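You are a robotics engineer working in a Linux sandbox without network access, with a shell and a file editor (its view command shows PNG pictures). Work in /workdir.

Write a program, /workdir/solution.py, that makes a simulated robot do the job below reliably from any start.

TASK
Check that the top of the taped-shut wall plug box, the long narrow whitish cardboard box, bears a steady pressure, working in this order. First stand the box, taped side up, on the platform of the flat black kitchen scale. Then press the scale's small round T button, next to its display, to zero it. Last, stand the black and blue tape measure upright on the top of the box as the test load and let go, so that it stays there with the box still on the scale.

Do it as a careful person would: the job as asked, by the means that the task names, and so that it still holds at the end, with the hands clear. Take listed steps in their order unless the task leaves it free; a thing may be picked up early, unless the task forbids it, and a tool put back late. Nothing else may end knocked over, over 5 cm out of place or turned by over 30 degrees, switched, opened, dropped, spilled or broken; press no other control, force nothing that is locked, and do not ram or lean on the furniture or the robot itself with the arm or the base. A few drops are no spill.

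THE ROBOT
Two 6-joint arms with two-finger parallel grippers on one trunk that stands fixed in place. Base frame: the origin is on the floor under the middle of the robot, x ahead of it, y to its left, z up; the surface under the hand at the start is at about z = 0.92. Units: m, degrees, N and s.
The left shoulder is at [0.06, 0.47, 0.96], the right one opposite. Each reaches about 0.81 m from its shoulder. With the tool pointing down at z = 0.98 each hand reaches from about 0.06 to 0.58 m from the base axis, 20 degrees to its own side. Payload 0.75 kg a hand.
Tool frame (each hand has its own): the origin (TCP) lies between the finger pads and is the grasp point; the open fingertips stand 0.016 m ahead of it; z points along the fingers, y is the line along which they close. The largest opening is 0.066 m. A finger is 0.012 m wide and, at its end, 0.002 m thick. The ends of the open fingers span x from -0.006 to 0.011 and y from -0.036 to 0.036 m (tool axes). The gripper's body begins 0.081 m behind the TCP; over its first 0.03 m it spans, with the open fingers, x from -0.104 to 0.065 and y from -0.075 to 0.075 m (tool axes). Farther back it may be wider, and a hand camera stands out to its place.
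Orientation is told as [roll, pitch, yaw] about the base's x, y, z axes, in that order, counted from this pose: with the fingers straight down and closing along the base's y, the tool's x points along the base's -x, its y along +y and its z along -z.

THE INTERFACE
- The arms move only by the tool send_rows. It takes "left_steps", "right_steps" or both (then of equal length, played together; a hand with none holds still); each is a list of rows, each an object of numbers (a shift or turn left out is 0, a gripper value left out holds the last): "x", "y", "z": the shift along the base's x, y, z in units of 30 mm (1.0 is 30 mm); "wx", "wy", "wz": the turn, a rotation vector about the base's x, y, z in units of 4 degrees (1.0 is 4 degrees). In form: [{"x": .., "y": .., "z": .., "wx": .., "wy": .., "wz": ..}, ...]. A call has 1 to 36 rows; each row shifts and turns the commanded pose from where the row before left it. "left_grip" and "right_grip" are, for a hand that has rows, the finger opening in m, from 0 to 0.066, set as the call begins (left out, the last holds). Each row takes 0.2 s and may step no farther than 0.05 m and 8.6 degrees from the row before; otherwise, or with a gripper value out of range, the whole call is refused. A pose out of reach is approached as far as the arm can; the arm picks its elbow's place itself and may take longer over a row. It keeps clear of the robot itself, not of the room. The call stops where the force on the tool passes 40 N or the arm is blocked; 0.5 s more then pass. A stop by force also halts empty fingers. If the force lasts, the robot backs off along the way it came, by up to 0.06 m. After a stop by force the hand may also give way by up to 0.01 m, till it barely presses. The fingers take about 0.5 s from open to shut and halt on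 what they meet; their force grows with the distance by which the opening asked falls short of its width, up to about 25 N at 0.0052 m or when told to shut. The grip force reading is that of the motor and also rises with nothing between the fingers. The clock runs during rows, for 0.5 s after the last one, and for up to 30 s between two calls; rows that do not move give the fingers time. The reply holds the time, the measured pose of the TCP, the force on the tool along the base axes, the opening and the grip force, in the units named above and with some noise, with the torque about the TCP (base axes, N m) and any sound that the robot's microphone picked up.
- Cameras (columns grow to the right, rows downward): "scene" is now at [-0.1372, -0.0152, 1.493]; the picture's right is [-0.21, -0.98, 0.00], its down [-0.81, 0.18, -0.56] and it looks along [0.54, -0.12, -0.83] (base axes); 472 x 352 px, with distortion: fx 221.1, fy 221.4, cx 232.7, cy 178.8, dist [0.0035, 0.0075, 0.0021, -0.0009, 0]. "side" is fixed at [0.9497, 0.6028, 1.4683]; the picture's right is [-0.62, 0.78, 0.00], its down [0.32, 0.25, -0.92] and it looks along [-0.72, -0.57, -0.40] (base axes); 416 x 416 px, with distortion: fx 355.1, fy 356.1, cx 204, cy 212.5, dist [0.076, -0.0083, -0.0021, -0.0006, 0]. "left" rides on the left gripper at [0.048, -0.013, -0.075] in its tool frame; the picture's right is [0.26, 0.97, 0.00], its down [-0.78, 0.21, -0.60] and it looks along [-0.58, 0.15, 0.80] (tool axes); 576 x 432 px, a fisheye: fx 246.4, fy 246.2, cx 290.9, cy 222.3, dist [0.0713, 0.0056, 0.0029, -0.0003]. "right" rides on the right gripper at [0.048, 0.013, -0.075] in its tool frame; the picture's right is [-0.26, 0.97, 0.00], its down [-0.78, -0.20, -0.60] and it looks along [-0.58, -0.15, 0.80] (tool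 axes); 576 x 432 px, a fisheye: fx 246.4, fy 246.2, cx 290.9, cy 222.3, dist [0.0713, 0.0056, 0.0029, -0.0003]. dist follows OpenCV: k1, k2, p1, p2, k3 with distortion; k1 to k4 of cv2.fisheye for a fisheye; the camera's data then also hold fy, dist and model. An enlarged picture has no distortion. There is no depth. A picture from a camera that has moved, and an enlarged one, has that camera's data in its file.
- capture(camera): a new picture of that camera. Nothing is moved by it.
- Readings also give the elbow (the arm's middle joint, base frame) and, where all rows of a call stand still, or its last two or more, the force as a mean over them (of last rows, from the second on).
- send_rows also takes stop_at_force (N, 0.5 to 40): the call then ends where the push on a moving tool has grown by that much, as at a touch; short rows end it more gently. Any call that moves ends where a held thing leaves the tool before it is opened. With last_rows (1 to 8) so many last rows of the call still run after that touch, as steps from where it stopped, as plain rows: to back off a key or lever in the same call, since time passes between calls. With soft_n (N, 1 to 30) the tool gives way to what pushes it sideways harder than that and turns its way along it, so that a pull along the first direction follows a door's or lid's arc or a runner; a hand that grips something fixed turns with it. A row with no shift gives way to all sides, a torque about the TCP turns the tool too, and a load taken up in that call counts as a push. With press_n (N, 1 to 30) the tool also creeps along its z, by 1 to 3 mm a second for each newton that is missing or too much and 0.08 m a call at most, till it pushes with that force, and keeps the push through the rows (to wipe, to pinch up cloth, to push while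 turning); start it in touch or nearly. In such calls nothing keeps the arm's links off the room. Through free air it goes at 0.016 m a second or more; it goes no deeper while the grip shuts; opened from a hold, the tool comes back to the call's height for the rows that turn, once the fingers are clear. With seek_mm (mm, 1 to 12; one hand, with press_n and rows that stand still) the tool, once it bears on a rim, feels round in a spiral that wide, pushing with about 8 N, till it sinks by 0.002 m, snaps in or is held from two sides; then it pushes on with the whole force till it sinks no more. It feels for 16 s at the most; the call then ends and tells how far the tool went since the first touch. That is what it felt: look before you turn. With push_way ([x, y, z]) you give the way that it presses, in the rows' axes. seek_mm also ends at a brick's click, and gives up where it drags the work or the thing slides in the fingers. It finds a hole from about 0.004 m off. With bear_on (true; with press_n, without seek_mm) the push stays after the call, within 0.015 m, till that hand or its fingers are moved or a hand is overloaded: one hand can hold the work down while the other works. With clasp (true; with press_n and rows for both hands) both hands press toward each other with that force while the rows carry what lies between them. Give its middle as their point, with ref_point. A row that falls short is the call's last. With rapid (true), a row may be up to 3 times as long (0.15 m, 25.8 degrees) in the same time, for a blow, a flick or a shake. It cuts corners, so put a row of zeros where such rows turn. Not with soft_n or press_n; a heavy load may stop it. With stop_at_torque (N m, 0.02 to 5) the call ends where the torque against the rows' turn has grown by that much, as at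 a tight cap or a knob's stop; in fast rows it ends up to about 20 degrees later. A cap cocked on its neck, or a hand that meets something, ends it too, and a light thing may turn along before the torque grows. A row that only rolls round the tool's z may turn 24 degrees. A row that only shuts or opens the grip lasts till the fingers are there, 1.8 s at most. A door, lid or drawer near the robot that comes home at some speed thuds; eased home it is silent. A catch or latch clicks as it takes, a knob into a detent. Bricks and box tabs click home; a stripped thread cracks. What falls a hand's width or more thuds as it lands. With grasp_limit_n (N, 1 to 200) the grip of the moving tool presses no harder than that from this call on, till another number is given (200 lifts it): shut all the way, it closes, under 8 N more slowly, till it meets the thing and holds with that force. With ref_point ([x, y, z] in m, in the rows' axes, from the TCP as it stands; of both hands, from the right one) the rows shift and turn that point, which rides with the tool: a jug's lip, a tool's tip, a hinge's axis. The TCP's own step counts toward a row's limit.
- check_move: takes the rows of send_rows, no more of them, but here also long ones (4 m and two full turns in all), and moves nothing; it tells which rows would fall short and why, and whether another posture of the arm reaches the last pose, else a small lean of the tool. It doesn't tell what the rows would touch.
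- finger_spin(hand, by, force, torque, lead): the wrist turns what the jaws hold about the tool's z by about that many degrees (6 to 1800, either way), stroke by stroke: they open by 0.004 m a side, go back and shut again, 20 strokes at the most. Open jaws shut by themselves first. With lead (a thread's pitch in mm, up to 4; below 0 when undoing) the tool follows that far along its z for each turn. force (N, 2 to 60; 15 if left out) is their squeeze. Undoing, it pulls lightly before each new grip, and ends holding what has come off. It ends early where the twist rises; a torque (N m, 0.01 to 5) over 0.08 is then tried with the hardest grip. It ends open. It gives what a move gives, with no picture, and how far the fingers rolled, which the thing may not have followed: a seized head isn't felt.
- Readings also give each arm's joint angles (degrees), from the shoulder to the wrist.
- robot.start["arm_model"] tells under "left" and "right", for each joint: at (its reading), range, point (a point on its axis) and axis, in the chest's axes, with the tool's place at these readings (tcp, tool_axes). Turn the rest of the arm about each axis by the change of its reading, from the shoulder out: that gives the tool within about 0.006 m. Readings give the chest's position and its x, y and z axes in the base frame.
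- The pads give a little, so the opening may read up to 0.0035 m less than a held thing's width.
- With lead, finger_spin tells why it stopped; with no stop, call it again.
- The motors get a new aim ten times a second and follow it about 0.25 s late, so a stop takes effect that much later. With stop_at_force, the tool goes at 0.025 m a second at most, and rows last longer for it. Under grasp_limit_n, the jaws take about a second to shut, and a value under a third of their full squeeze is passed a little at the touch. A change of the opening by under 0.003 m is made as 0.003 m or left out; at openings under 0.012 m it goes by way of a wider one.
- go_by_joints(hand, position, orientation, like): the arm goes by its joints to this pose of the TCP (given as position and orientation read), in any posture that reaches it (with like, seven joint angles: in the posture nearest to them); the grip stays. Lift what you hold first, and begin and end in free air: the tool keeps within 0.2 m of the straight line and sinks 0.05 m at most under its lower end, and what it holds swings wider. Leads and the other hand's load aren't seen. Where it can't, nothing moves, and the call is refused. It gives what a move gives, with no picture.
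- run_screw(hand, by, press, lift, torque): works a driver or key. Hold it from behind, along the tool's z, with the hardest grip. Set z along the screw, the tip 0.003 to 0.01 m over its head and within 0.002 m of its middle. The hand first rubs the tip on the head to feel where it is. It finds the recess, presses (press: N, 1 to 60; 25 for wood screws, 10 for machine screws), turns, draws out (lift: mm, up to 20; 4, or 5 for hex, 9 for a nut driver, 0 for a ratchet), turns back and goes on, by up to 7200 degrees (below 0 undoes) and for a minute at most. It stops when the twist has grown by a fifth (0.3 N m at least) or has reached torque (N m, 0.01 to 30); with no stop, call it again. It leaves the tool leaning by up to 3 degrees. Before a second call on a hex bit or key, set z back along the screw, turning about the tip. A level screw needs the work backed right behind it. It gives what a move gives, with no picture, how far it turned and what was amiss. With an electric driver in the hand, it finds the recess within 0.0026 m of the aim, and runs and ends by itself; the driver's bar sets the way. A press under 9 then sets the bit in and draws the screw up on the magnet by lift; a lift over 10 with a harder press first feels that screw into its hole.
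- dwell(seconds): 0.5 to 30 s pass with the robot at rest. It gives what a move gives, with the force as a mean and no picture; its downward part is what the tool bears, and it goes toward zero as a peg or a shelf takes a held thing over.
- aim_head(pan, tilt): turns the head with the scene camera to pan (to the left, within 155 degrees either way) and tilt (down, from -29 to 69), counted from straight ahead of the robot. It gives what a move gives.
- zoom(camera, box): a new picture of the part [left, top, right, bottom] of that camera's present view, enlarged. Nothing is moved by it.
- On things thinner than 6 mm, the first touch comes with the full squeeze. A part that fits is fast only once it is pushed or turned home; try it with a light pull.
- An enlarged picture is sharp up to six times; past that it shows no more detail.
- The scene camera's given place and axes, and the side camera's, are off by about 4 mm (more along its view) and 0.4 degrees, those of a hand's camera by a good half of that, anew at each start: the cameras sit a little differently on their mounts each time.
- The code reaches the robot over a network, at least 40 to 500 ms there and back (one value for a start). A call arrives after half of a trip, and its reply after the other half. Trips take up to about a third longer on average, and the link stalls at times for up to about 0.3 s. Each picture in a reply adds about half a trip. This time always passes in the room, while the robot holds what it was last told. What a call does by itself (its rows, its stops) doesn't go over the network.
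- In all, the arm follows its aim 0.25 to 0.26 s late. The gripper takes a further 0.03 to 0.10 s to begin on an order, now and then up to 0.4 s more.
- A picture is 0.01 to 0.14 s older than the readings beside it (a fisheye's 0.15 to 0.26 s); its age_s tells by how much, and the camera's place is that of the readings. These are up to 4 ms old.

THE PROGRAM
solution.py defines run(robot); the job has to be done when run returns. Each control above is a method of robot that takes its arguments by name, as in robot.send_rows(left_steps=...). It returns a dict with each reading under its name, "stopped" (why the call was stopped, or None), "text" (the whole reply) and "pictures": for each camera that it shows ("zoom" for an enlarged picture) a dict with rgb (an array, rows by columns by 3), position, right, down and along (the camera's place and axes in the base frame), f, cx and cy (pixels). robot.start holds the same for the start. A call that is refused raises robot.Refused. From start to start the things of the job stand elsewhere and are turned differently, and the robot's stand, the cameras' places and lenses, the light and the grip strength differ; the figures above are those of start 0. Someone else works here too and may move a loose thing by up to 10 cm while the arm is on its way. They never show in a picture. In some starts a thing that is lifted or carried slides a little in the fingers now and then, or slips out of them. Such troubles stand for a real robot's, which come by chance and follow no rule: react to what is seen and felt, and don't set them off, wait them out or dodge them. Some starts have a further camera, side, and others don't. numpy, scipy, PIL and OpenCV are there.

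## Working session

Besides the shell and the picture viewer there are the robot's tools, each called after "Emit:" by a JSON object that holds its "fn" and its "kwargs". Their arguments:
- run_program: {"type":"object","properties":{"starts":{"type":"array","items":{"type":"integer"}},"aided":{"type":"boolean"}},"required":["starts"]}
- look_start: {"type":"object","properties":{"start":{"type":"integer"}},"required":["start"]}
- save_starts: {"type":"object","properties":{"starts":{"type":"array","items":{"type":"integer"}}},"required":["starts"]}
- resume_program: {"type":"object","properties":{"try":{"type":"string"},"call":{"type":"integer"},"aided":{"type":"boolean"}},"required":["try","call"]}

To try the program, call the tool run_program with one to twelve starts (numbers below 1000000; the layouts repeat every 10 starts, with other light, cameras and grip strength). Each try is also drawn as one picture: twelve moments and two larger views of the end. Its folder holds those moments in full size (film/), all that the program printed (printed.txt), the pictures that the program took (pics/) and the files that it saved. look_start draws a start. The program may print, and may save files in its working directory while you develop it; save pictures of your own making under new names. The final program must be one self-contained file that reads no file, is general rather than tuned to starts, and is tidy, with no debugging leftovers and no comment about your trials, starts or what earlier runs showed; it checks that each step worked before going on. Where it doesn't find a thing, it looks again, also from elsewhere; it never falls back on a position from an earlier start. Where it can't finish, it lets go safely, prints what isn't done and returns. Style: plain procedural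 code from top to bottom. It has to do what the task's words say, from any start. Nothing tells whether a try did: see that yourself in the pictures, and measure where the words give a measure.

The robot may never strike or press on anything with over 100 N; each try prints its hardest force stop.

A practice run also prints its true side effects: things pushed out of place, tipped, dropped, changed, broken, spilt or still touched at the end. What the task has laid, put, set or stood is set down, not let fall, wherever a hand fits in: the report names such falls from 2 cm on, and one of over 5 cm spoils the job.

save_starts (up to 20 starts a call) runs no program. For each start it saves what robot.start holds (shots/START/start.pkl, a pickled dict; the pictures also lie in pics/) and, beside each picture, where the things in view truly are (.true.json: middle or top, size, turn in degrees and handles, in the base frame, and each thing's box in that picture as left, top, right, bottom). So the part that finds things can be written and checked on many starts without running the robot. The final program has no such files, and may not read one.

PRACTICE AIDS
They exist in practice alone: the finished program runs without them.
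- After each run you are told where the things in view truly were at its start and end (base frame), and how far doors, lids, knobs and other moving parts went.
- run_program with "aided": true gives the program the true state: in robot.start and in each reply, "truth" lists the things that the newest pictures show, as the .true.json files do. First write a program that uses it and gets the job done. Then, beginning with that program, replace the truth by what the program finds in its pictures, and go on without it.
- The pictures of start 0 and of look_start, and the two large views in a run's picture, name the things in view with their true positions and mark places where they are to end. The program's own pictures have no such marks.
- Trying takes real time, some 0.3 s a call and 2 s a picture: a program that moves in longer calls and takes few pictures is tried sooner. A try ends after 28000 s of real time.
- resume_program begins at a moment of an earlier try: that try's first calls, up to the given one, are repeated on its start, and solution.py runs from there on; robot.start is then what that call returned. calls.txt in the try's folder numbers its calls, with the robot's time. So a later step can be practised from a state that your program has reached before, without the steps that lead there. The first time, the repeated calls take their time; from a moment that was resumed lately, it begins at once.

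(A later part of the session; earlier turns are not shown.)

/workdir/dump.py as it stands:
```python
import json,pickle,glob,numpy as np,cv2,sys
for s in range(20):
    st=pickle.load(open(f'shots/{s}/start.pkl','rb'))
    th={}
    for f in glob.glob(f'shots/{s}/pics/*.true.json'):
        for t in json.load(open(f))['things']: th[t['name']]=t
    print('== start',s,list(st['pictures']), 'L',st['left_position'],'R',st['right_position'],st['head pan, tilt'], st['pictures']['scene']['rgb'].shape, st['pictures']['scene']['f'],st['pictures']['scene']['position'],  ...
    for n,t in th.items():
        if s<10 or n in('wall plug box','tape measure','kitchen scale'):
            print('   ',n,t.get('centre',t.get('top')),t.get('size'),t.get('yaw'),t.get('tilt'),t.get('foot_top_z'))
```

View /workdir/v/scenes0.png

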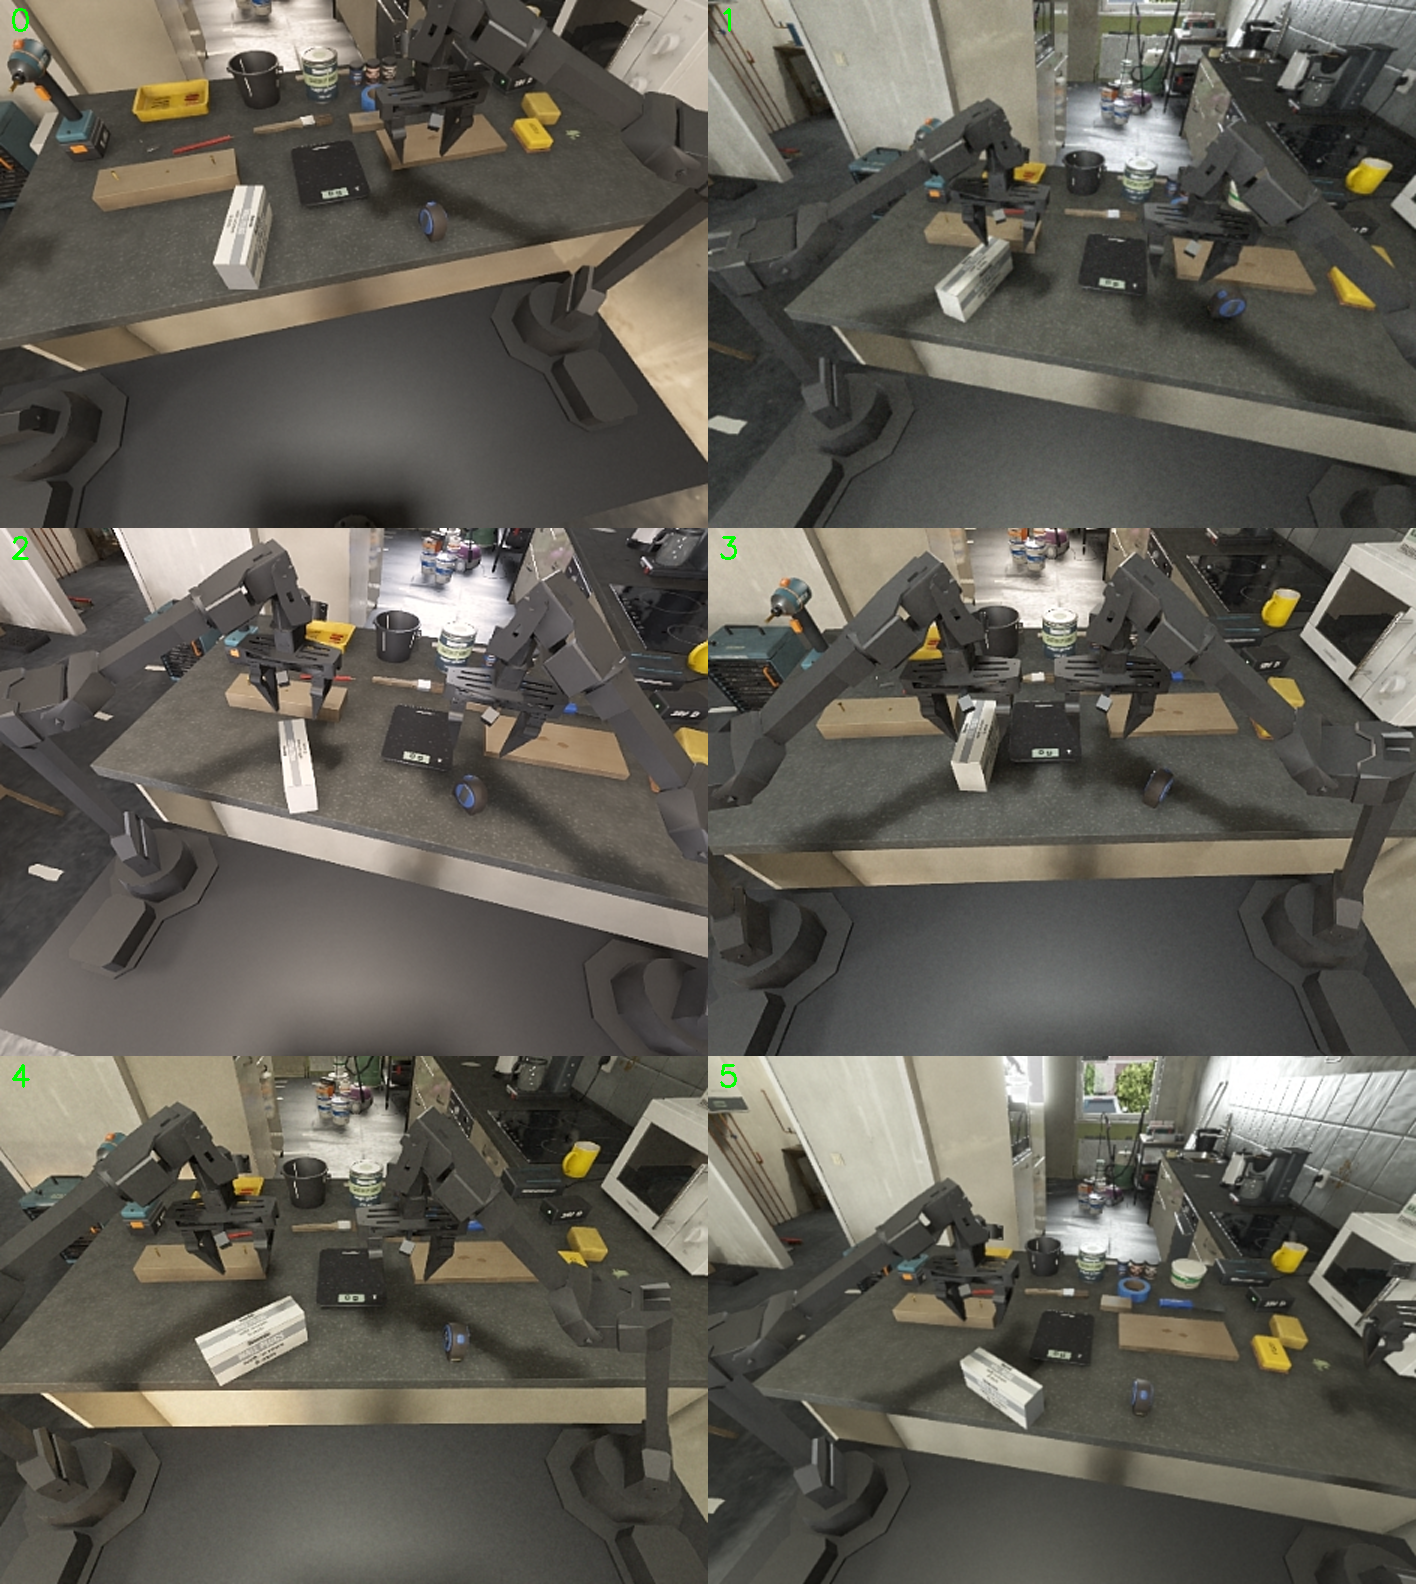

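View /workdir/v/scenes1.png

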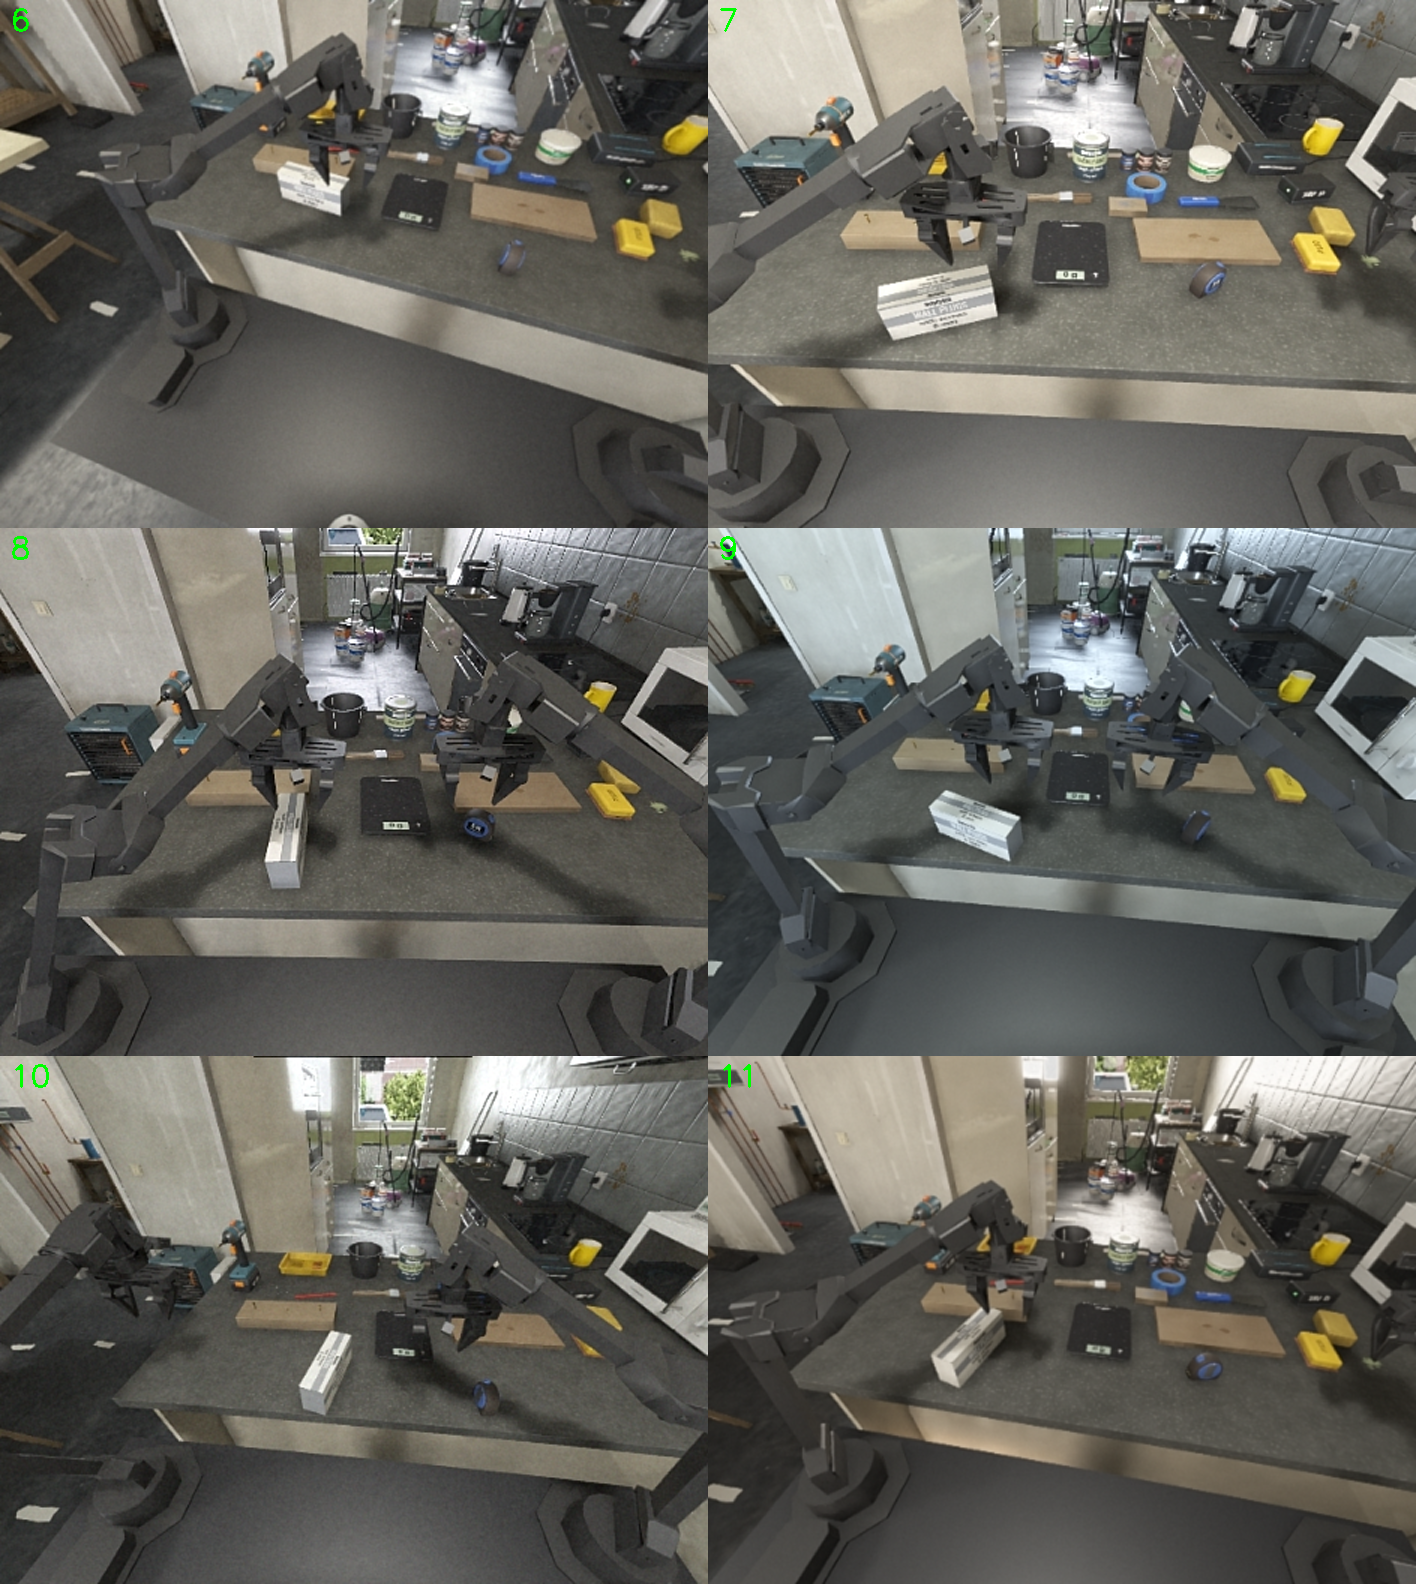

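```bash
cd /workdir; cat > solution.py <<'E'
import numpy as np, pickle
def run(robot):
    s=robot.start
    print([k for k in s])
    th={t['name']:t for t in s['truth']} if isinstance(s['truth'],list) else s['truth']
    print(s['truth'])
    p=s['pictures']['scene']
    r=robot.aim_head(pan=0,tilt=45)
    print(r['text'], list(r['pictures']))
    r=robot.capture(camera='scene')
    print(r['text'])
    p=r['pictures']['scene']
    def proj(X):
        d=np.array(X)-p['position']
        return p['cx']+p['f']*d@p['right']/(d@p['along']),p['cy']+p['f']*d@p['down']/(d@p['along'])
    for n in ('wall plug box','kitchen scale','tape measure'):
        u,v=proj(th[n]['centre'])
        h=40
        r=robot.zoom(camera='scene',box=[int(u-h),int(v-h),int(u+h),int(v+h)])
        print(r['text'])
        z=r['pictures']['zoom']
        print({a:(b if a!='rgb' else b.shape) for a,b in z.items()})
    r=robot.send_rows(left_steps=[{'y':-1.0}]*12)
    print(r['text'],list(r['pictures']))
    r=robot.send_rows(left_steps=[{'z':-1.0}]*3)
    print(r['text'],list(r['pictures']))
    r=robot.capture(camera='left')
    r=robot.zoom(camera='left',box=[180,60,420,260])
    z=r['pictures']['zoom']
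    print({a:(b if a!='rgb' else b.shape) for a,b in z.items()})
    print(robot.check_move(left_steps=[{'x':8,'y':-8}])['text'])
E
```

```text
(no output)
```

Emit:
{"fn": "run_program", "kwargs": {"starts": [0], "aided": true}}

```text
start 0: the program ran to its end; ended at 6 s after 10 calls; force stops 0; side effects: none; picture: runs/002_start0/film.png
truly, at the start (base frame, m): wall plug box middle [0.335, 0.104, 0.965], turned 167.0 degrees; kitchen scale pan top [0.548, -0.1, 0.938], turned -90.0 degrees; kitchen scale tare button middle [0.444, -0.155, 0.939], slid to -0.0 (shut 0.0, open 0.002); tape measure middle [0.3, -0.288, 0.953], turned 4.0 degrees; left batten screw middle [0.576, 0.39, 0.975], slid to 0.0 (shut 0.0, open 0.022); kitchen scale middle [0.53, -0.1, 0.929], turned -90.0 degrees; screw batten middle [0.58, 0.28, 0.942], turned -88.0 degrees; driver bit middle [0.715, 0.51, 1.134], turned to 0.0 degrees (shut 0.0, open 360.0); dented board middle [0.59, -0.42, 0.929], turned -89.0 degrees
truly, at the end (base frame, m): wall plug box middle [0.335, 0.104, 0.965], turned 167.0 degrees; kitchen scale pan top [0.548, -0.1, 0.938], turned -90.0 degrees; kitchen scale tare button middle [0.444, -0.155, 0.939], slid to -0.0 (shut 0.0, open 0.002); tape measure middle [0.3, -0.288, 0.953], turned 4.0 degrees; right batten screw middle [0.584, 0.17, 0.975], slid to 0.0 (shut 0.0, open 0.022); kitchen scale middle [0.53, -0.1, 0.929], turned -90.0 degrees; screw batten middle [0.58, 0.28, 0.942], turned -88.0 degrees; left batten screw middle [0.576, 0.39, 0.975], slid to 0.0 (shut 0.0, open 0.022); dented board middle [0.59, -0.42, 0.929], turned -89.0 degrees
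truly, parts that move: kitchen scale tare button slides from 0 (shut) to 2 (open) mm: -0 at the start, -0 to -0 on the way, -0 at the end; left batten screw slides from 0 (shut) to 22 (open) mm: 0 at the start, 0 to 0 on the way, 0 at the end; driver bit turns from 0 (shut) to 360 (open) degrees: 0 at the start, 0 to 0 on the way, 0 at the end; right batten screw slides from 0 (shut) to 22 (open) mm: 0 at the start, 0 to 0 on the way, 0 at the end
   ,  0.    ]), 'down': array([-0.7073,  0.0011, -0.7069]), 'along': array([ 0.7069, -0.0011, -0.7073]), 'f': 969.6, 'cx': 129.3, 'cy': 236.1, 'age_s': 0.032, 'rgb': (351, 472, 3)}
4.39 times; it has an f, cx and cy of its own
{'position': array([-1.2490e-01, -2.0000e-04,  1.5081e+00]), 'right': array([-0.0016, -1.    ,  0.    ]), 'down': array([-0.7073,  0.0011, -0.7069]), 'along': array([ 0.7069, -0.0011, -0.7073]), 'f': 970.5, 'cx': -164.6, 'cy': 52.4, 'age_s': 0.038, 'rgb': (351, 472, 3)}
time: 4.8
left_position: [0.3004, 0.1131, 1.1561]
left_orientation: [0.6, 0.3, 0.0]
left_ft_force: [-11.4, 18.7, -17.5]
left_wrist_torque: [-0.22, -0.16, -0.06]
left_grip_width: 0.066
left_grasp_force: 0.1
left_joint angles: [56.1, 21.9, 0.0, 40.3, 0.0, 118.5, 56.1]
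left_elbow: [0.153, 0.3311, 1.2159]
right_position: [0.2784, -0.2195, 1.1591]
right_orientation: [-0.4, 0.3, 0.0]
right_ft_force: [2.3, 1.8, 3.1]
right_wrist_torque: [-0.18, 0.18, -0.02]
right_grip_width: 0.066
right_grasp_force: 0.1
right_joint angles: [48.9, -1.8, 0.0, 72.9, 0.0, 109.4, 48.8]
right_elbow: [0.0931, -0.4322, 1.2622]
left joints allow a turn about the tool's z of: [230.0, -110.0]
chest position: [-0.0003, 0.0001, 0.9599]
chest axes: [[1.0, 0.0, 0.0], [0.0, 1.0, 0.0], [0.0, 0.0, 1.0]]
head pan, tilt: [-0.1, 45.0] []
time: 6.0
left_position: [0.3019, 0.1066, 1.0522]
left_orientation: [2.3, 1.3, 0.0]
left_ft_force: [13.8, -18.4, 7.1]
left_wrist_torque: [0.17, 0.2, -0.05]
left_grip_width: 0.066
left_grasp_force: 0.0
left_joint angles: [56.4, 17.4, 0.0, 68.1, -0.2, 97.1, 56.3]
left_elbow: [0.1411, 0.3483, 1.228]
right_position: [0.2784, -0.2195, 1.159]
right_orientation: [-0.4, 0.3, 0.0]
right_ft_force: [1.7, 2.4, 2.9]
right_wrist_torque: [-0.18, 0.16, -0.01]
right_grip_width: 0.066
right_grasp_force: 0.0
right_joint angles: [48.9, -1.8, 0.0, 72.9, 0.0, 109.4, 48.8]
right_elbow: [0.0931, -0.4322, 1.2622]
left joints allow a turn about the tool's z of: [230.0, -110.0]
chest position: [-0.0003, 0.0001, 0.9599]
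chest axes: [[1.0, 0.0, 0.0], [0.0, 1.0, 0.0], [0.0, 0.0, 1.0]]
head pan, tilt: [-0.1, 45.0] []
{'position': array([0.2565, 0.0921, 1.1267]), 'right': array([-0.255 ,  0.9661,  0.0419]), 'down': array([0.789 , 0.1829, 0.5865]), 'along': array([ 0.5589,  0.1826, -0.8088]), 'f': 486.4, 'cx': 262.7, 'cy': 444.5, 'age_s': 0.202, 'rgb': (576, 576, 3)}
left hand would fall short: row 1 (row 1: the arm is stretched; short by 0.25 m and 0.0 degrees; no clear posture reaches the last pose from here)
```

```bash
cd /workdir; ls -R runs/002_start0; cat runs/002_start0/calls.txt; head -c 2500 runs/002_start0/printed.txt
```

```text
runs/002_start0:
calls.txt
film
film.png
pics
printed.txt
solution.py

runs/002_start0/film:
00_0s.png
01_0s.png
02_1s.png
03_1s.png
04_1s.png
05_1s.png
06_6s.png
07_6s.png
08_6s.png
09_6s.png
10_6s.png
11_6s.png

runs/002_start0/pics:
000_left.json
000_left.png
000_right.json
000_right.png
000_scene.json
000_scene.png
000_side.json
000_side.png
002_scene.json
002_scene.png
003_zoom.json
003_zoom.png
004_zoom.json
004_zoom.png
005_zoom.json
005_zoom.png
008_left.json
008_left.png
009_zoom.json
009_zoom.png
1 1.3 s aim_head
2 1.4 s capture
3 1.5 s zoom
4 1.6 s zoom
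5 1.8 s zoom
6 4.8 s send_rows
7 6.0 s send_rows
8 6.1 s capture
9 6.2 s zoom
10 6.4 s check_move
['stopped', 'text', 'time', 'left_position', 'left_orientation', 'left_ft_force', 'left_wrist_torque', 'left_grip_width', 'left_grasp_force', 'left_joint angles', 'left_elbow', 'right_position', 'right_orientation', 'right_ft_force', 'right_wrist_torque', 'right_grip_width', 'right_grasp_force', 'right_joint angles', 'right_elbow', 'chest position', 'chest axes', 'head pan, tilt', 'truth', 'pictures', 'arm_model']
[{'name': 'wall plug box', 'centre': [0.335, 0.104, 0.965], 'size': [0.2, 0.06, 0.09], 'yaw': 167.0, 'tilt': 0, 'foot_top_z': [0.92, 1.01]}, {'name': 'kitchen scale pan', 'top': [0.548, -0.1, 0.938], 'size': [0.146, 0.14], 'yaw': -90.0}, {'name': 'kitchen scale tare button', 'centre': [0.444, -0.155, 0.939], 'handles': [[0.444, -0.155, 0.941]], 'moves': 'slides', 'axis': [0.0, 0.0, -1.0], 'now': -0.0, 'shut_open': [0.0, 0.002]}, {'name': 'tape measure', 'centre': [0.3, -0.288, 0.953], 'size': [0.072, 0.032, 0.067], 'yaw': 4.0, 'tilt': 1, 'foot_top_z': [0.92, 0.987]}, {'name': 'left batten screw', 'centre': [0.576, 0.39, 0.975], 'moves': 'slides', 'axis': [0.0, 0.0, -1.0], 'now': 0.0, 'shut_open': [0.0, 0.022]}, {'name': 'kitchen scale', 'centre': [0.53, -0.1, 0.929], 'size': [0.17, 0.22, 0.018], 'yaw': -90.0, 'tilt': 0, 'foot_top_z': [0.92, 0.938]}, {'name': 'screw batten', 'centre': [0.58, 0.28, 0.942], 'size': [0.32, 0.1, 0.044], 'yaw': -88.0, 'tilt': 0, 'foot_top_z': [0.92, 0.964]}, {'name': 'driver bit', 'centre': [0.715, 0.51, 1.134], 'moves': 'turns', 'axis': [-1.0, 0.0, 0.0], 'pivot': [0.79, 0.51, 1.134], 'now': 0.0, 'shut_open': [0.0, 360.0]}, {'name': 'dented board', 'centre': [0.59, -0.42, 0.929], 'size': [0.32, 0.15, 0.018], 'yaw': -89.0, 'tilt': 0, 'foot_top_z':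 [0.92, 0.938]}]
time: 1.3
left_position: [0.2998, 0.4698, 1.1582]
left_orientation: [0.1, 0.4, 0.0]
left_ft_force: [-1.3, -1.1, -1.7]
left_wrist_torque: [0.11, -0.33, 0.08]
left_grip_width: 0.066
left_grasp_force: 0.1
left_joint angles: [0.1, -19.3, 0.0, 90.9, -0.1, 108.9, 0.0]
left_elbow: [0.017, 0.4701, 1.263]
right_position: [0.2784, -0.2196, 1.1593]
right_orientation: [-0.4, 0.3, 0.0]
right_ft_force: [2.5, 3.2, 4.3]
right_wrist_torque: [-0.27, 0.21, -0.02]
right_grip_width: 0.066
right_grasp_force: 0.2
right_joint angles: [48.9, -1.8, 0.0, 72.8, 0.0, 109.5, 48.8]
right_elbow: [0.0931, -0.4322, 1.2622]
chest position: [-0.0003, 0.0001, 0.9599]
chest axes: [[1.0, 0.0, 0.0], [0.0, 1.0, 0.0], [0.0, 0.0, 1.0]]
head pan, tilt: [-0.1, 45.0] []
taken
4.39 times; it has an f, cx an
```

```bash
cd /workdir; cat > mont.py <<'E'
import sys,cv2,numpy as np
def mont(files,out,cols=3,h=None,labels=None):
    ims=[cv2.imread(f) if isinstance(f,str) else f for f in files]
    H=h or max(i.shape[0] for i in ims)
    ims=[cv2.resize(i,(int(i.shape[1]*H/i.shape[0]),H),interpolation=cv2.INTER_CUBIC if H>i.shape[0] else cv2.INTER_AREA) for i in ims]
    W=max(i.shape[1] for i in ims)
    rows=(len(ims)+cols-1)//cols
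    M=np.zeros((rows*H,cols*W,3),np.uint8)
    for k,i in enumerate(ims):
        i=i.copy()
        lab=labels[k] if labels else (files[k].split('/')[-1] if isinstance(files[k],str) else str(k))
        cv2.putText(i,str(lab),(4,16),0,0.5,(0,255,0),1)
        M[k//cols*H:k//cols*H+H,k%cols*W:k%cols*W+i.shape[1]]=i
    cv2.imwrite(out,M)
if __name__=='__main__':
    mont(sys.argv[4:],sys.argv[1],int(sys.argv[2]),int(sys.argv[3]) or None)
E
python3 mont.py v/a.png 3 440 runs/002_start0/pics/00[2-9]*.png
```

```text
(no output)
```

View /workdir/v/a.png

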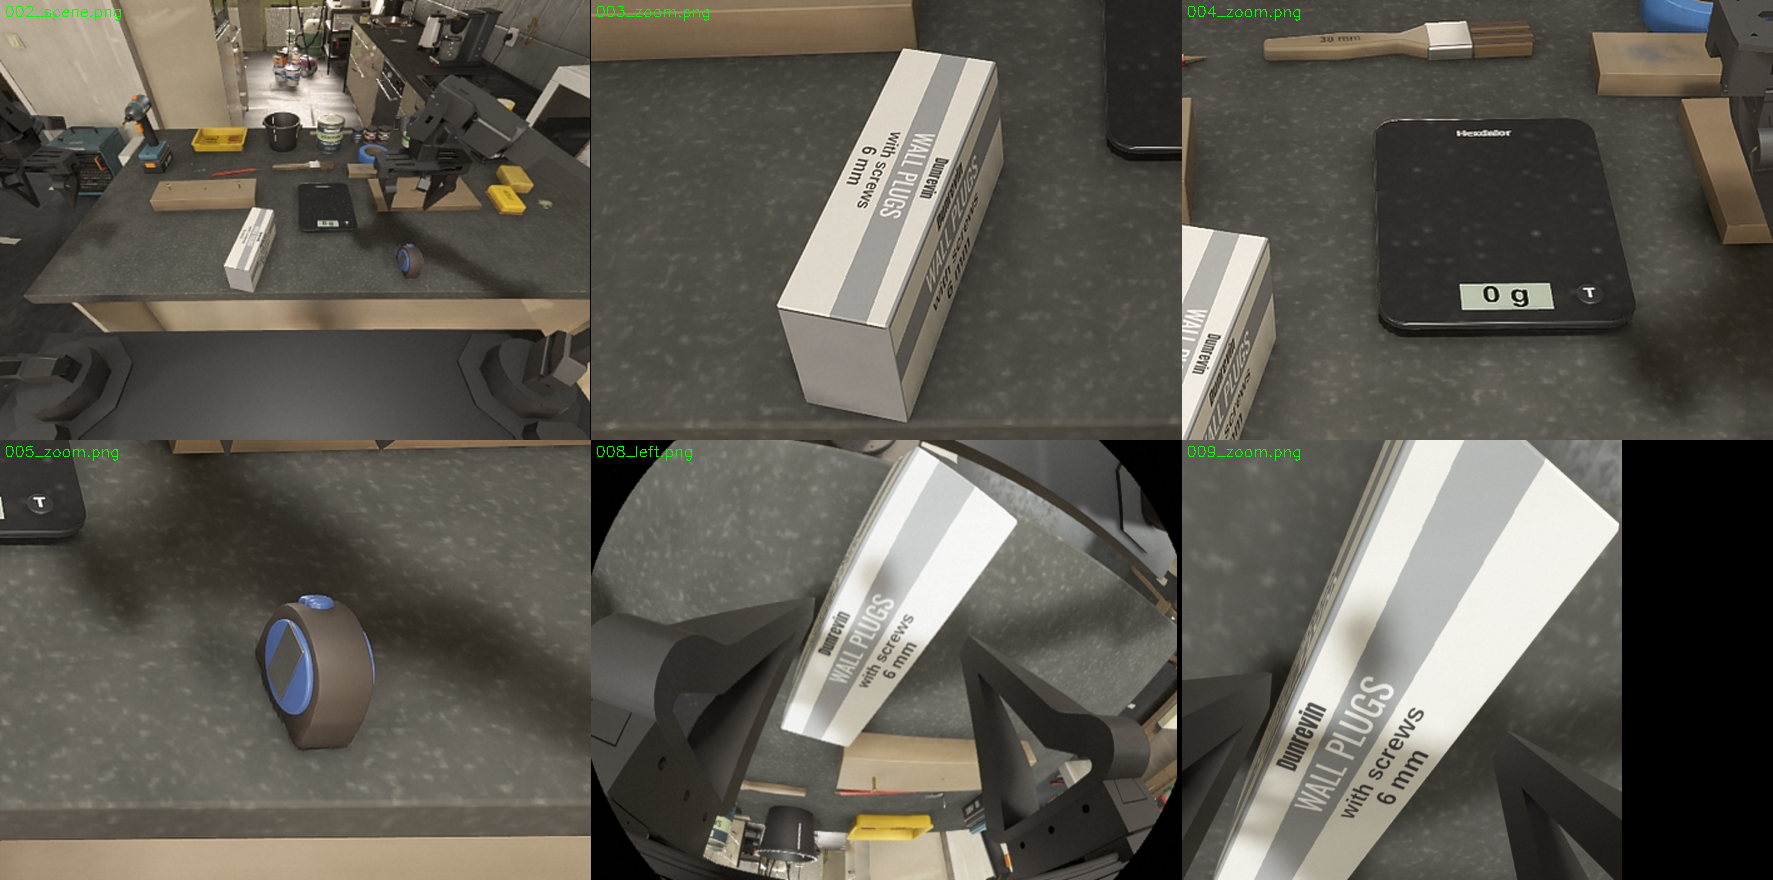

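View /workdir/runs/002_start0/film.png

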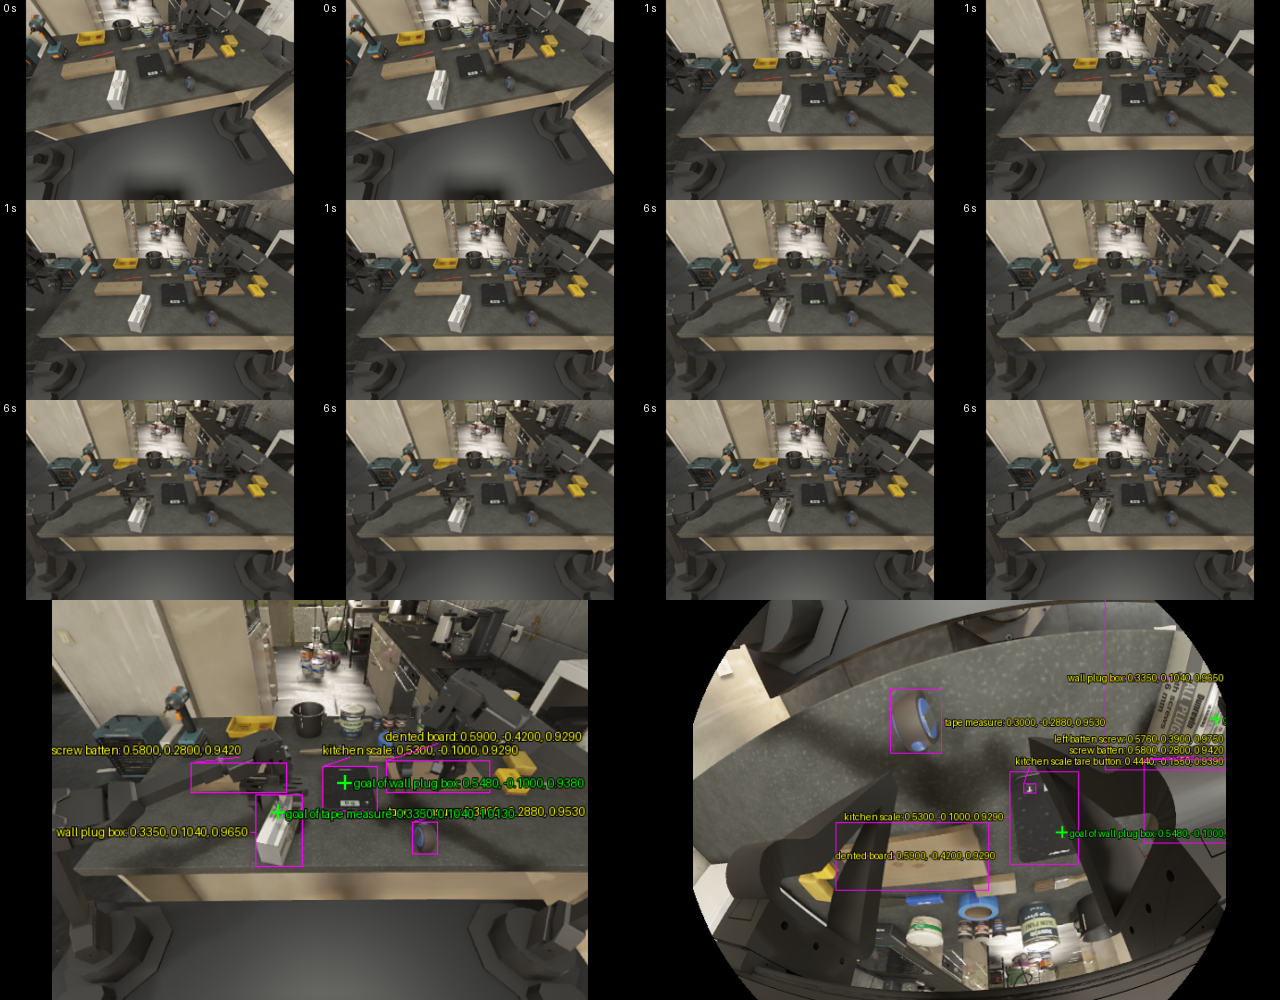

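```bash
cd /workdir
cat > kin.py <<'E'
import numpy as np
from scipy.spatial.transform import Rotation as Rot
DOWN = np.diag([-1.0, 1.0, -1.0])
def pose_of(r, hand):
    return np.array(r[hand + '_position'], float), Rot.from_euler('xyz', r[hand + '_orientation'], degrees=True).as_matrix() @ DOWN
def fk(model, q, chest=(0, 0, 0.96)):
    p = np.array(model['tcp'], float); R = np.array(model['tool_axes'], float).T
    for j in range(6, -1, -1):
        a = np.array(model['axis'][j], float)
        if not a.any(): continue
        T = Rot.from_rotvec(a / np.linalg.norm(a) * np.radians(q[j] - model['at'][j])).as_matrix()
        c = np.array(model['point'][j]); p = c + T @ (p - c); R = T @ R
    return p + chest, R
def ik(model, p, R, q0):
    q = np.array(q0, float)
    def err(q):
        a, b = fk(model, q)
        return np.r_[p - a, 0.2 * Rot.from_matrix(R @ b.T).as_rotvec()]
    for it in range(50):
        e = err(q)
        if np.linalg.norm(e) < 1e-6: break
        J = np.array([(e - err(q + 0.01 * np.eye(7)[j])) / 0.01 for j in range(7)]).T
        d = J.T @ np.linalg.solve(J @ J.T + 1e-9 * np.eye(6), e)
        q += d * min(1, 10 / np.abs(d).max())
    return q, np.linalg.norm(e)
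def tool_R(az, tilt, flip=False):
    R = Rot.from_euler('z', az, degrees=True).as_matrix() @ Rot.from_euler('y', -tilt, degrees=True).as_matrix() @ DOWN
    return R @ np.diag([-1., -1, 1]) if flip else R
E
cat > exp1.py <<'E'
import pickle
def run(robot):
    s=robot.start; log=[]
    hand='left'
    cmd=list(pose_of(s,hand)); cmd=[np.array([0.3,0.47,1.16]),DOWN.copy()] if abs(cmd[0][1]-0.47)<0.01 else cmd
    def go(p,R,n=None,still=0,tag='',**kw):
        d=np.array(p)-cmd[0]; w=Rot.from_matrix(R@cmd[1].T).as_rotvec(degrees=True)
        n=n or max(1,int(np.ceil(max(np.linalg.norm(d)/0.025,np.linalg.norm(w)/5))))
        row=dict(zip(('x','y','z','wx','wy','wz'),map(float,np.r_[d/n/0.03,w/n/4])))
        r=robot.send_rows(**{hand+'_steps':[row]*n+[{}]*still},**kw)
        cmd[0]=np.array(p,float); cmd[1]=R
        a,b=pose_of(r,hand); q=r[hand+'_joint angles']
        qc,e=ik(s['arm_model'][hand],cmd[0],cmd[1],q)
        print(tag,'t',r['time'],'err mm',np.round((a-cmd[0])*1e3,1),'deg',np.round(Rot.from_matrix(b@R.T).as_rotvec(degrees=True),1),'dq',np.round(np.delete(q-qc,2),1),'q',np.round(np.delete(q,2)),'F',r[hand+'_ft_force'],r['stopped'])
        return r
    np.set_printoptions(suppress=True,linewidth=200)
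    go([0.3,0.47,1.16],DOWN,still=3,tag='hold')
    P=np.array([0.3,0.3,1.10]); R=tool_R(-35,0)
    go(P,R,tag='go')
    go(P,R,n=3,tag='hold')
    go(P,R,n=10,tag='hold')
    for k in range(6):
        P=P+[0,0.002,0]; go(P,R,n=1,tag='+y2')
    for k in range(6):
        P=P-[0,0.002,0]; go(P,R,n=1,tag='-y2')
    for k in range(6):
        P=P+[0,0,0.003]; go(P,R,n=1,tag='+z3')
    for k in range(8):
        P=P-[0,0,0.003]; go(P,R,n=1,tag='-z3')
    R=tool_R(-35,45); P=np.array([0.36,0.26,1.08])
    go(P,R,tag='tilt')
    go(P,R,n=5,tag='hold')
    for k in range(4):
        P=P-[0,0,0.02]; go(P,R,n=2,tag='-z20')
    P=P+[0,0,0.1]; go(P,R,tag='up')
    R=tool_R(-45,60); P=np.array([0.53,-0.02,1.1])
    go(P,R,tag='far')
    go(P,R,n=5,tag='hold')
    for k in range(4):
        P=P-[0,0,0.015]; go(P,R,n=2,tag='-z15')
    robot.aim_head(pan=10,tilt=40)
    r=robot.capture(camera='scene'); p=r['pictures']['scene']
    def proj(p,X):
        d=np.array(X)-p['position']
        return p['cx']+p['f']*d@p['right']/(d@p['along']),p['cy']+p['f']*d@p['down']/(d@p['along'])
    P=np.array([0.40,0.0,1.15]); R=tool_R(-70,90)
    go(P,R,tag='show')
    for RR in (R, R@Rot.from_euler('z',80,degrees=True).as_matrix()):
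        go(P,RR,tag='show')
        u,v=proj(p,P-0.07*R[:,2]); h=65
        robot.zoom(camera='scene',box=[int(u-h),int(v-h),int(u+h),int(v+h)])
        u,v=proj(s['pictures']['side'],P-0.07*R[:,2]); h=65
        robot.zoom(camera='side',box=[int(u-h),int(v-h),int(u+h),int(v+h)])
E
cat kin.py exp1.py > solution.py
```

```text
(no output)
```

Emit:
{"fn": "run_program", "kwargs": {"starts": [0], "aided": true}}

```text
start 0: the program ran to its end; ended at 56 s after 52 calls; force stops 0; side effects: none; picture: runs/003_start0/film.png
truly, at the start (base frame, m): wall plug box middle [0.335, 0.104, 0.965], turned 167.0 degrees; kitchen scale pan top [0.548, -0.1, 0.938], turned -90.0 degrees; kitchen scale tare button middle [0.444, -0.155, 0.939], slid to -0.0 (shut 0.0, open 0.002); tape measure middle [0.3, -0.288, 0.953], turned 4.0 degrees; left batten screw middle [0.576, 0.39, 0.975], slid to 0.0 (shut 0.0, open 0.022); kitchen scale middle [0.53, -0.1, 0.929], turned -90.0 degrees; screw batten middle [0.58, 0.28, 0.942], turned -88.0 degrees; driver bit middle [0.715, 0.51, 1.134], turned to 0.0 degrees (shut 0.0, open 360.0); dented board middle [0.59, -0.42, 0.929], turned -89.0 degrees
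truly, at the end (base frame, m): wall plug box middle [0.335, 0.104, 0.965], turned 167.0 degrees; kitchen scale pan top [0.548, -0.1, 0.938], turned -90.0 degrees; kitchen scale tare button middle [0.444, -0.155, 0.939], slid to -0.0 (shut 0.0, open 0.002); tape measure middle [0.3, -0.288, 0.953], turned 4.0 degrees; kitchen scale middle [0.53, -0.1, 0.929], turned -90.0 degrees; right batten screw middle [0.584, 0.17, 0.975], slid to 0.0 (shut 0.0, open 0.022); screw batten middle [0.58, 0.28, 0.942], turned -88.0 degrees; paint brush middle [0.759, -0.039, 0.927], turned -86.0 degrees; dented board middle [0.59, -0.42, 0.929], turned -89.0 degrees; marked offcut middle [0.72, -0.25, 0.931], turned -2.0 degrees
truly, parts that move: kitchen scale tare button slides from 0 (shut) to 2 (open) mm: -0 at the start, -0 to -0 on the way, -0 at the end; left batten screw slides from 0 (shut) to 22 (open) mm: 0 at the start, 0 to 0 on the way, 0 at the end; driver bit turns from 0 (shut) to 360 (open) degrees: 0 at the start, 0 to 0 on the way, 0 at the end; right batten screw slides from 0 (shut) to 22 (open) mm: 0 at the start, 0 to 0 on the way, 0 at the end
.2 -0.7] deg [ 0.1  0.2 -0.1] dq [-0.   0.2 -0.   0.   0.1 -0.1] q [ 35. -12.  97.   0.  96.   0.] F [4.2, -3.8, 7.8] None
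tilt t 31.0 err mm [ 0.9 -0.5 -9.7] deg [1.1 1.6 0.2] dq [ 0.1  1.3 -0.  -0.2  0.6  0.4] q [ 35. -24. 122.  -0.  39.   0.] F [10.8, -8.1, 5.8] None
hold t 32.6 err mm [ 1.1 -0.6 -9.9] deg [1.  1.4 0.1] dq [ 0.1  1.2  0.2 -0.3  0.3  0.4] q [ 35. -24. 122.  -0.  38.   0.] F [11.6, -6.7, 4.2] None
-z20 t 33.6 err mm [-0.5  0.1 -5.3] deg [ 0.8  0.9 -0.1] dq [ 0.1  0.6  0.1 -0.2  0.6  0.1] q [ 35. -24. 125.  -0.  35.   0.] F [7.7, -4.8, 5.7] None
-z20 t 34.6 err mm [-1.7  1.1  0.5] deg [ 0.2  0.2 -0.1] dq [ 0.1 -0.4  0.1 -0.1  0.6  0.1] q [ 35. -24. 128.  -0.  31.   0.] F [0.2, -2.0, 6.6] None
-z20 t 35.6 err mm [-2.   1.   1.5] deg [ 0.1 -0.  -0. ] dq [ 0.1 -0.6  0.1 -0.2  0.5  0.2] q [ 35. -23. 132.  -0.  26.   0.] F [0.5, 0.8, 7.2] None
-z20 t 36.6 err mm [-2.3  1.3  0.6] deg [ 0.1 -0.  -0. ] dq [ 0.  -0.5  0.3 -0.   0.2  0. ] q [ 35. -21. 135.   0.  22.  -0.] F [-0.6, -0.6, 6.0] None
up t 38.3 err mm [  1.1   1.2 -17.7] deg [1.3 1.6 0.3] dq [-0.1  1.2  1.4 -0.3 -0.6  0.3] q [ 35. -24. 120.  -0.  42.   0.] F [3.8, -2.2, -8.8] None
far t 41.7 err mm [-0.9  2.8 -9.6] deg [0.9 0.7 0.5] dq [-0.  -0.2  1.7 -0.7 -0.3  0.8] q [47. 31. 58. -3. 32.  4.] F [-17.1, 17.3, -6.8] None
hold t 43.3 err mm [-0.3  1.8 -9.1] deg [0.8 0.6 0.4] dq [-0.   0.1  1.1 -0.7 -0.   0.8] q [47. 31. 57. -3. 33.  4.] F [-16.4, 16.9, -6.3] None
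-z15 t 44.3 err mm [-0.3  0.9 -6.3] deg [0.7 0.5 0.2] dq [-0.   0.1  0.5 -0.5  0.3  0.4] q [47. 31. 60. -3. 30.  4.] F [4.0, -4.2, 5.8] None
-z15 t 45.4 err mm [-0.6  1.1 -7. ] deg [0.8 0.5 0.2] dq [ 0.1  0.1  0.6 -0.6  0.2  0.5] q [47. 31. 62. -4. 27.  4.] F [3.7, -3.7, 7.2] None
-z15 t 46.4 err mm [-0.7  1.3 -3.6] deg [0.6 0.2 0.2] dq [ 0.1 -0.   0.5 -0.8  0.2  0.8] q [47. 32. 65. -4. 25.  5.] F [2.2, -1.4, 6.2] None
-z15 t 47.4 err mm [-0.6  0.9 -3.7] deg [0.6 0.3 0.1] dq [ 0.1  0.1  0.3 -0.9  0.3  0.8] q [47. 32. 67. -5. 22.  5.] F [2.2, -1.4, 5.9] None
show t 51.2 err mm [  4.   -5.3 -25. ] deg [1.8 1.5 0.3] dq [ 0.2  2.2  0.4  1.  -0.2 -1.1] q [  46.   12.  100.  127.   30. -131.] F [12.5, -15.2, -1.1] None
show t 52.0 err mm [  3.7  -5.3 -24.1] deg [1.6 1.5 0.2] dq [ 0.2  2.1  0.5  1.3 -0.1 -1.3] q [  46.   12.  100.  127.   30. -131.] F [11.7, -13.3, -0.7] None
show t 56.1 err mm [  8.   -3.9 -18.1] deg [-1. 21. -1.] dq [ -1.3   2.   -3.4 -16.   -1.1  34.6] q [  45.   11.   96.  110.   29. -175.] F [-0.9, 0.2, -7.3] None
```

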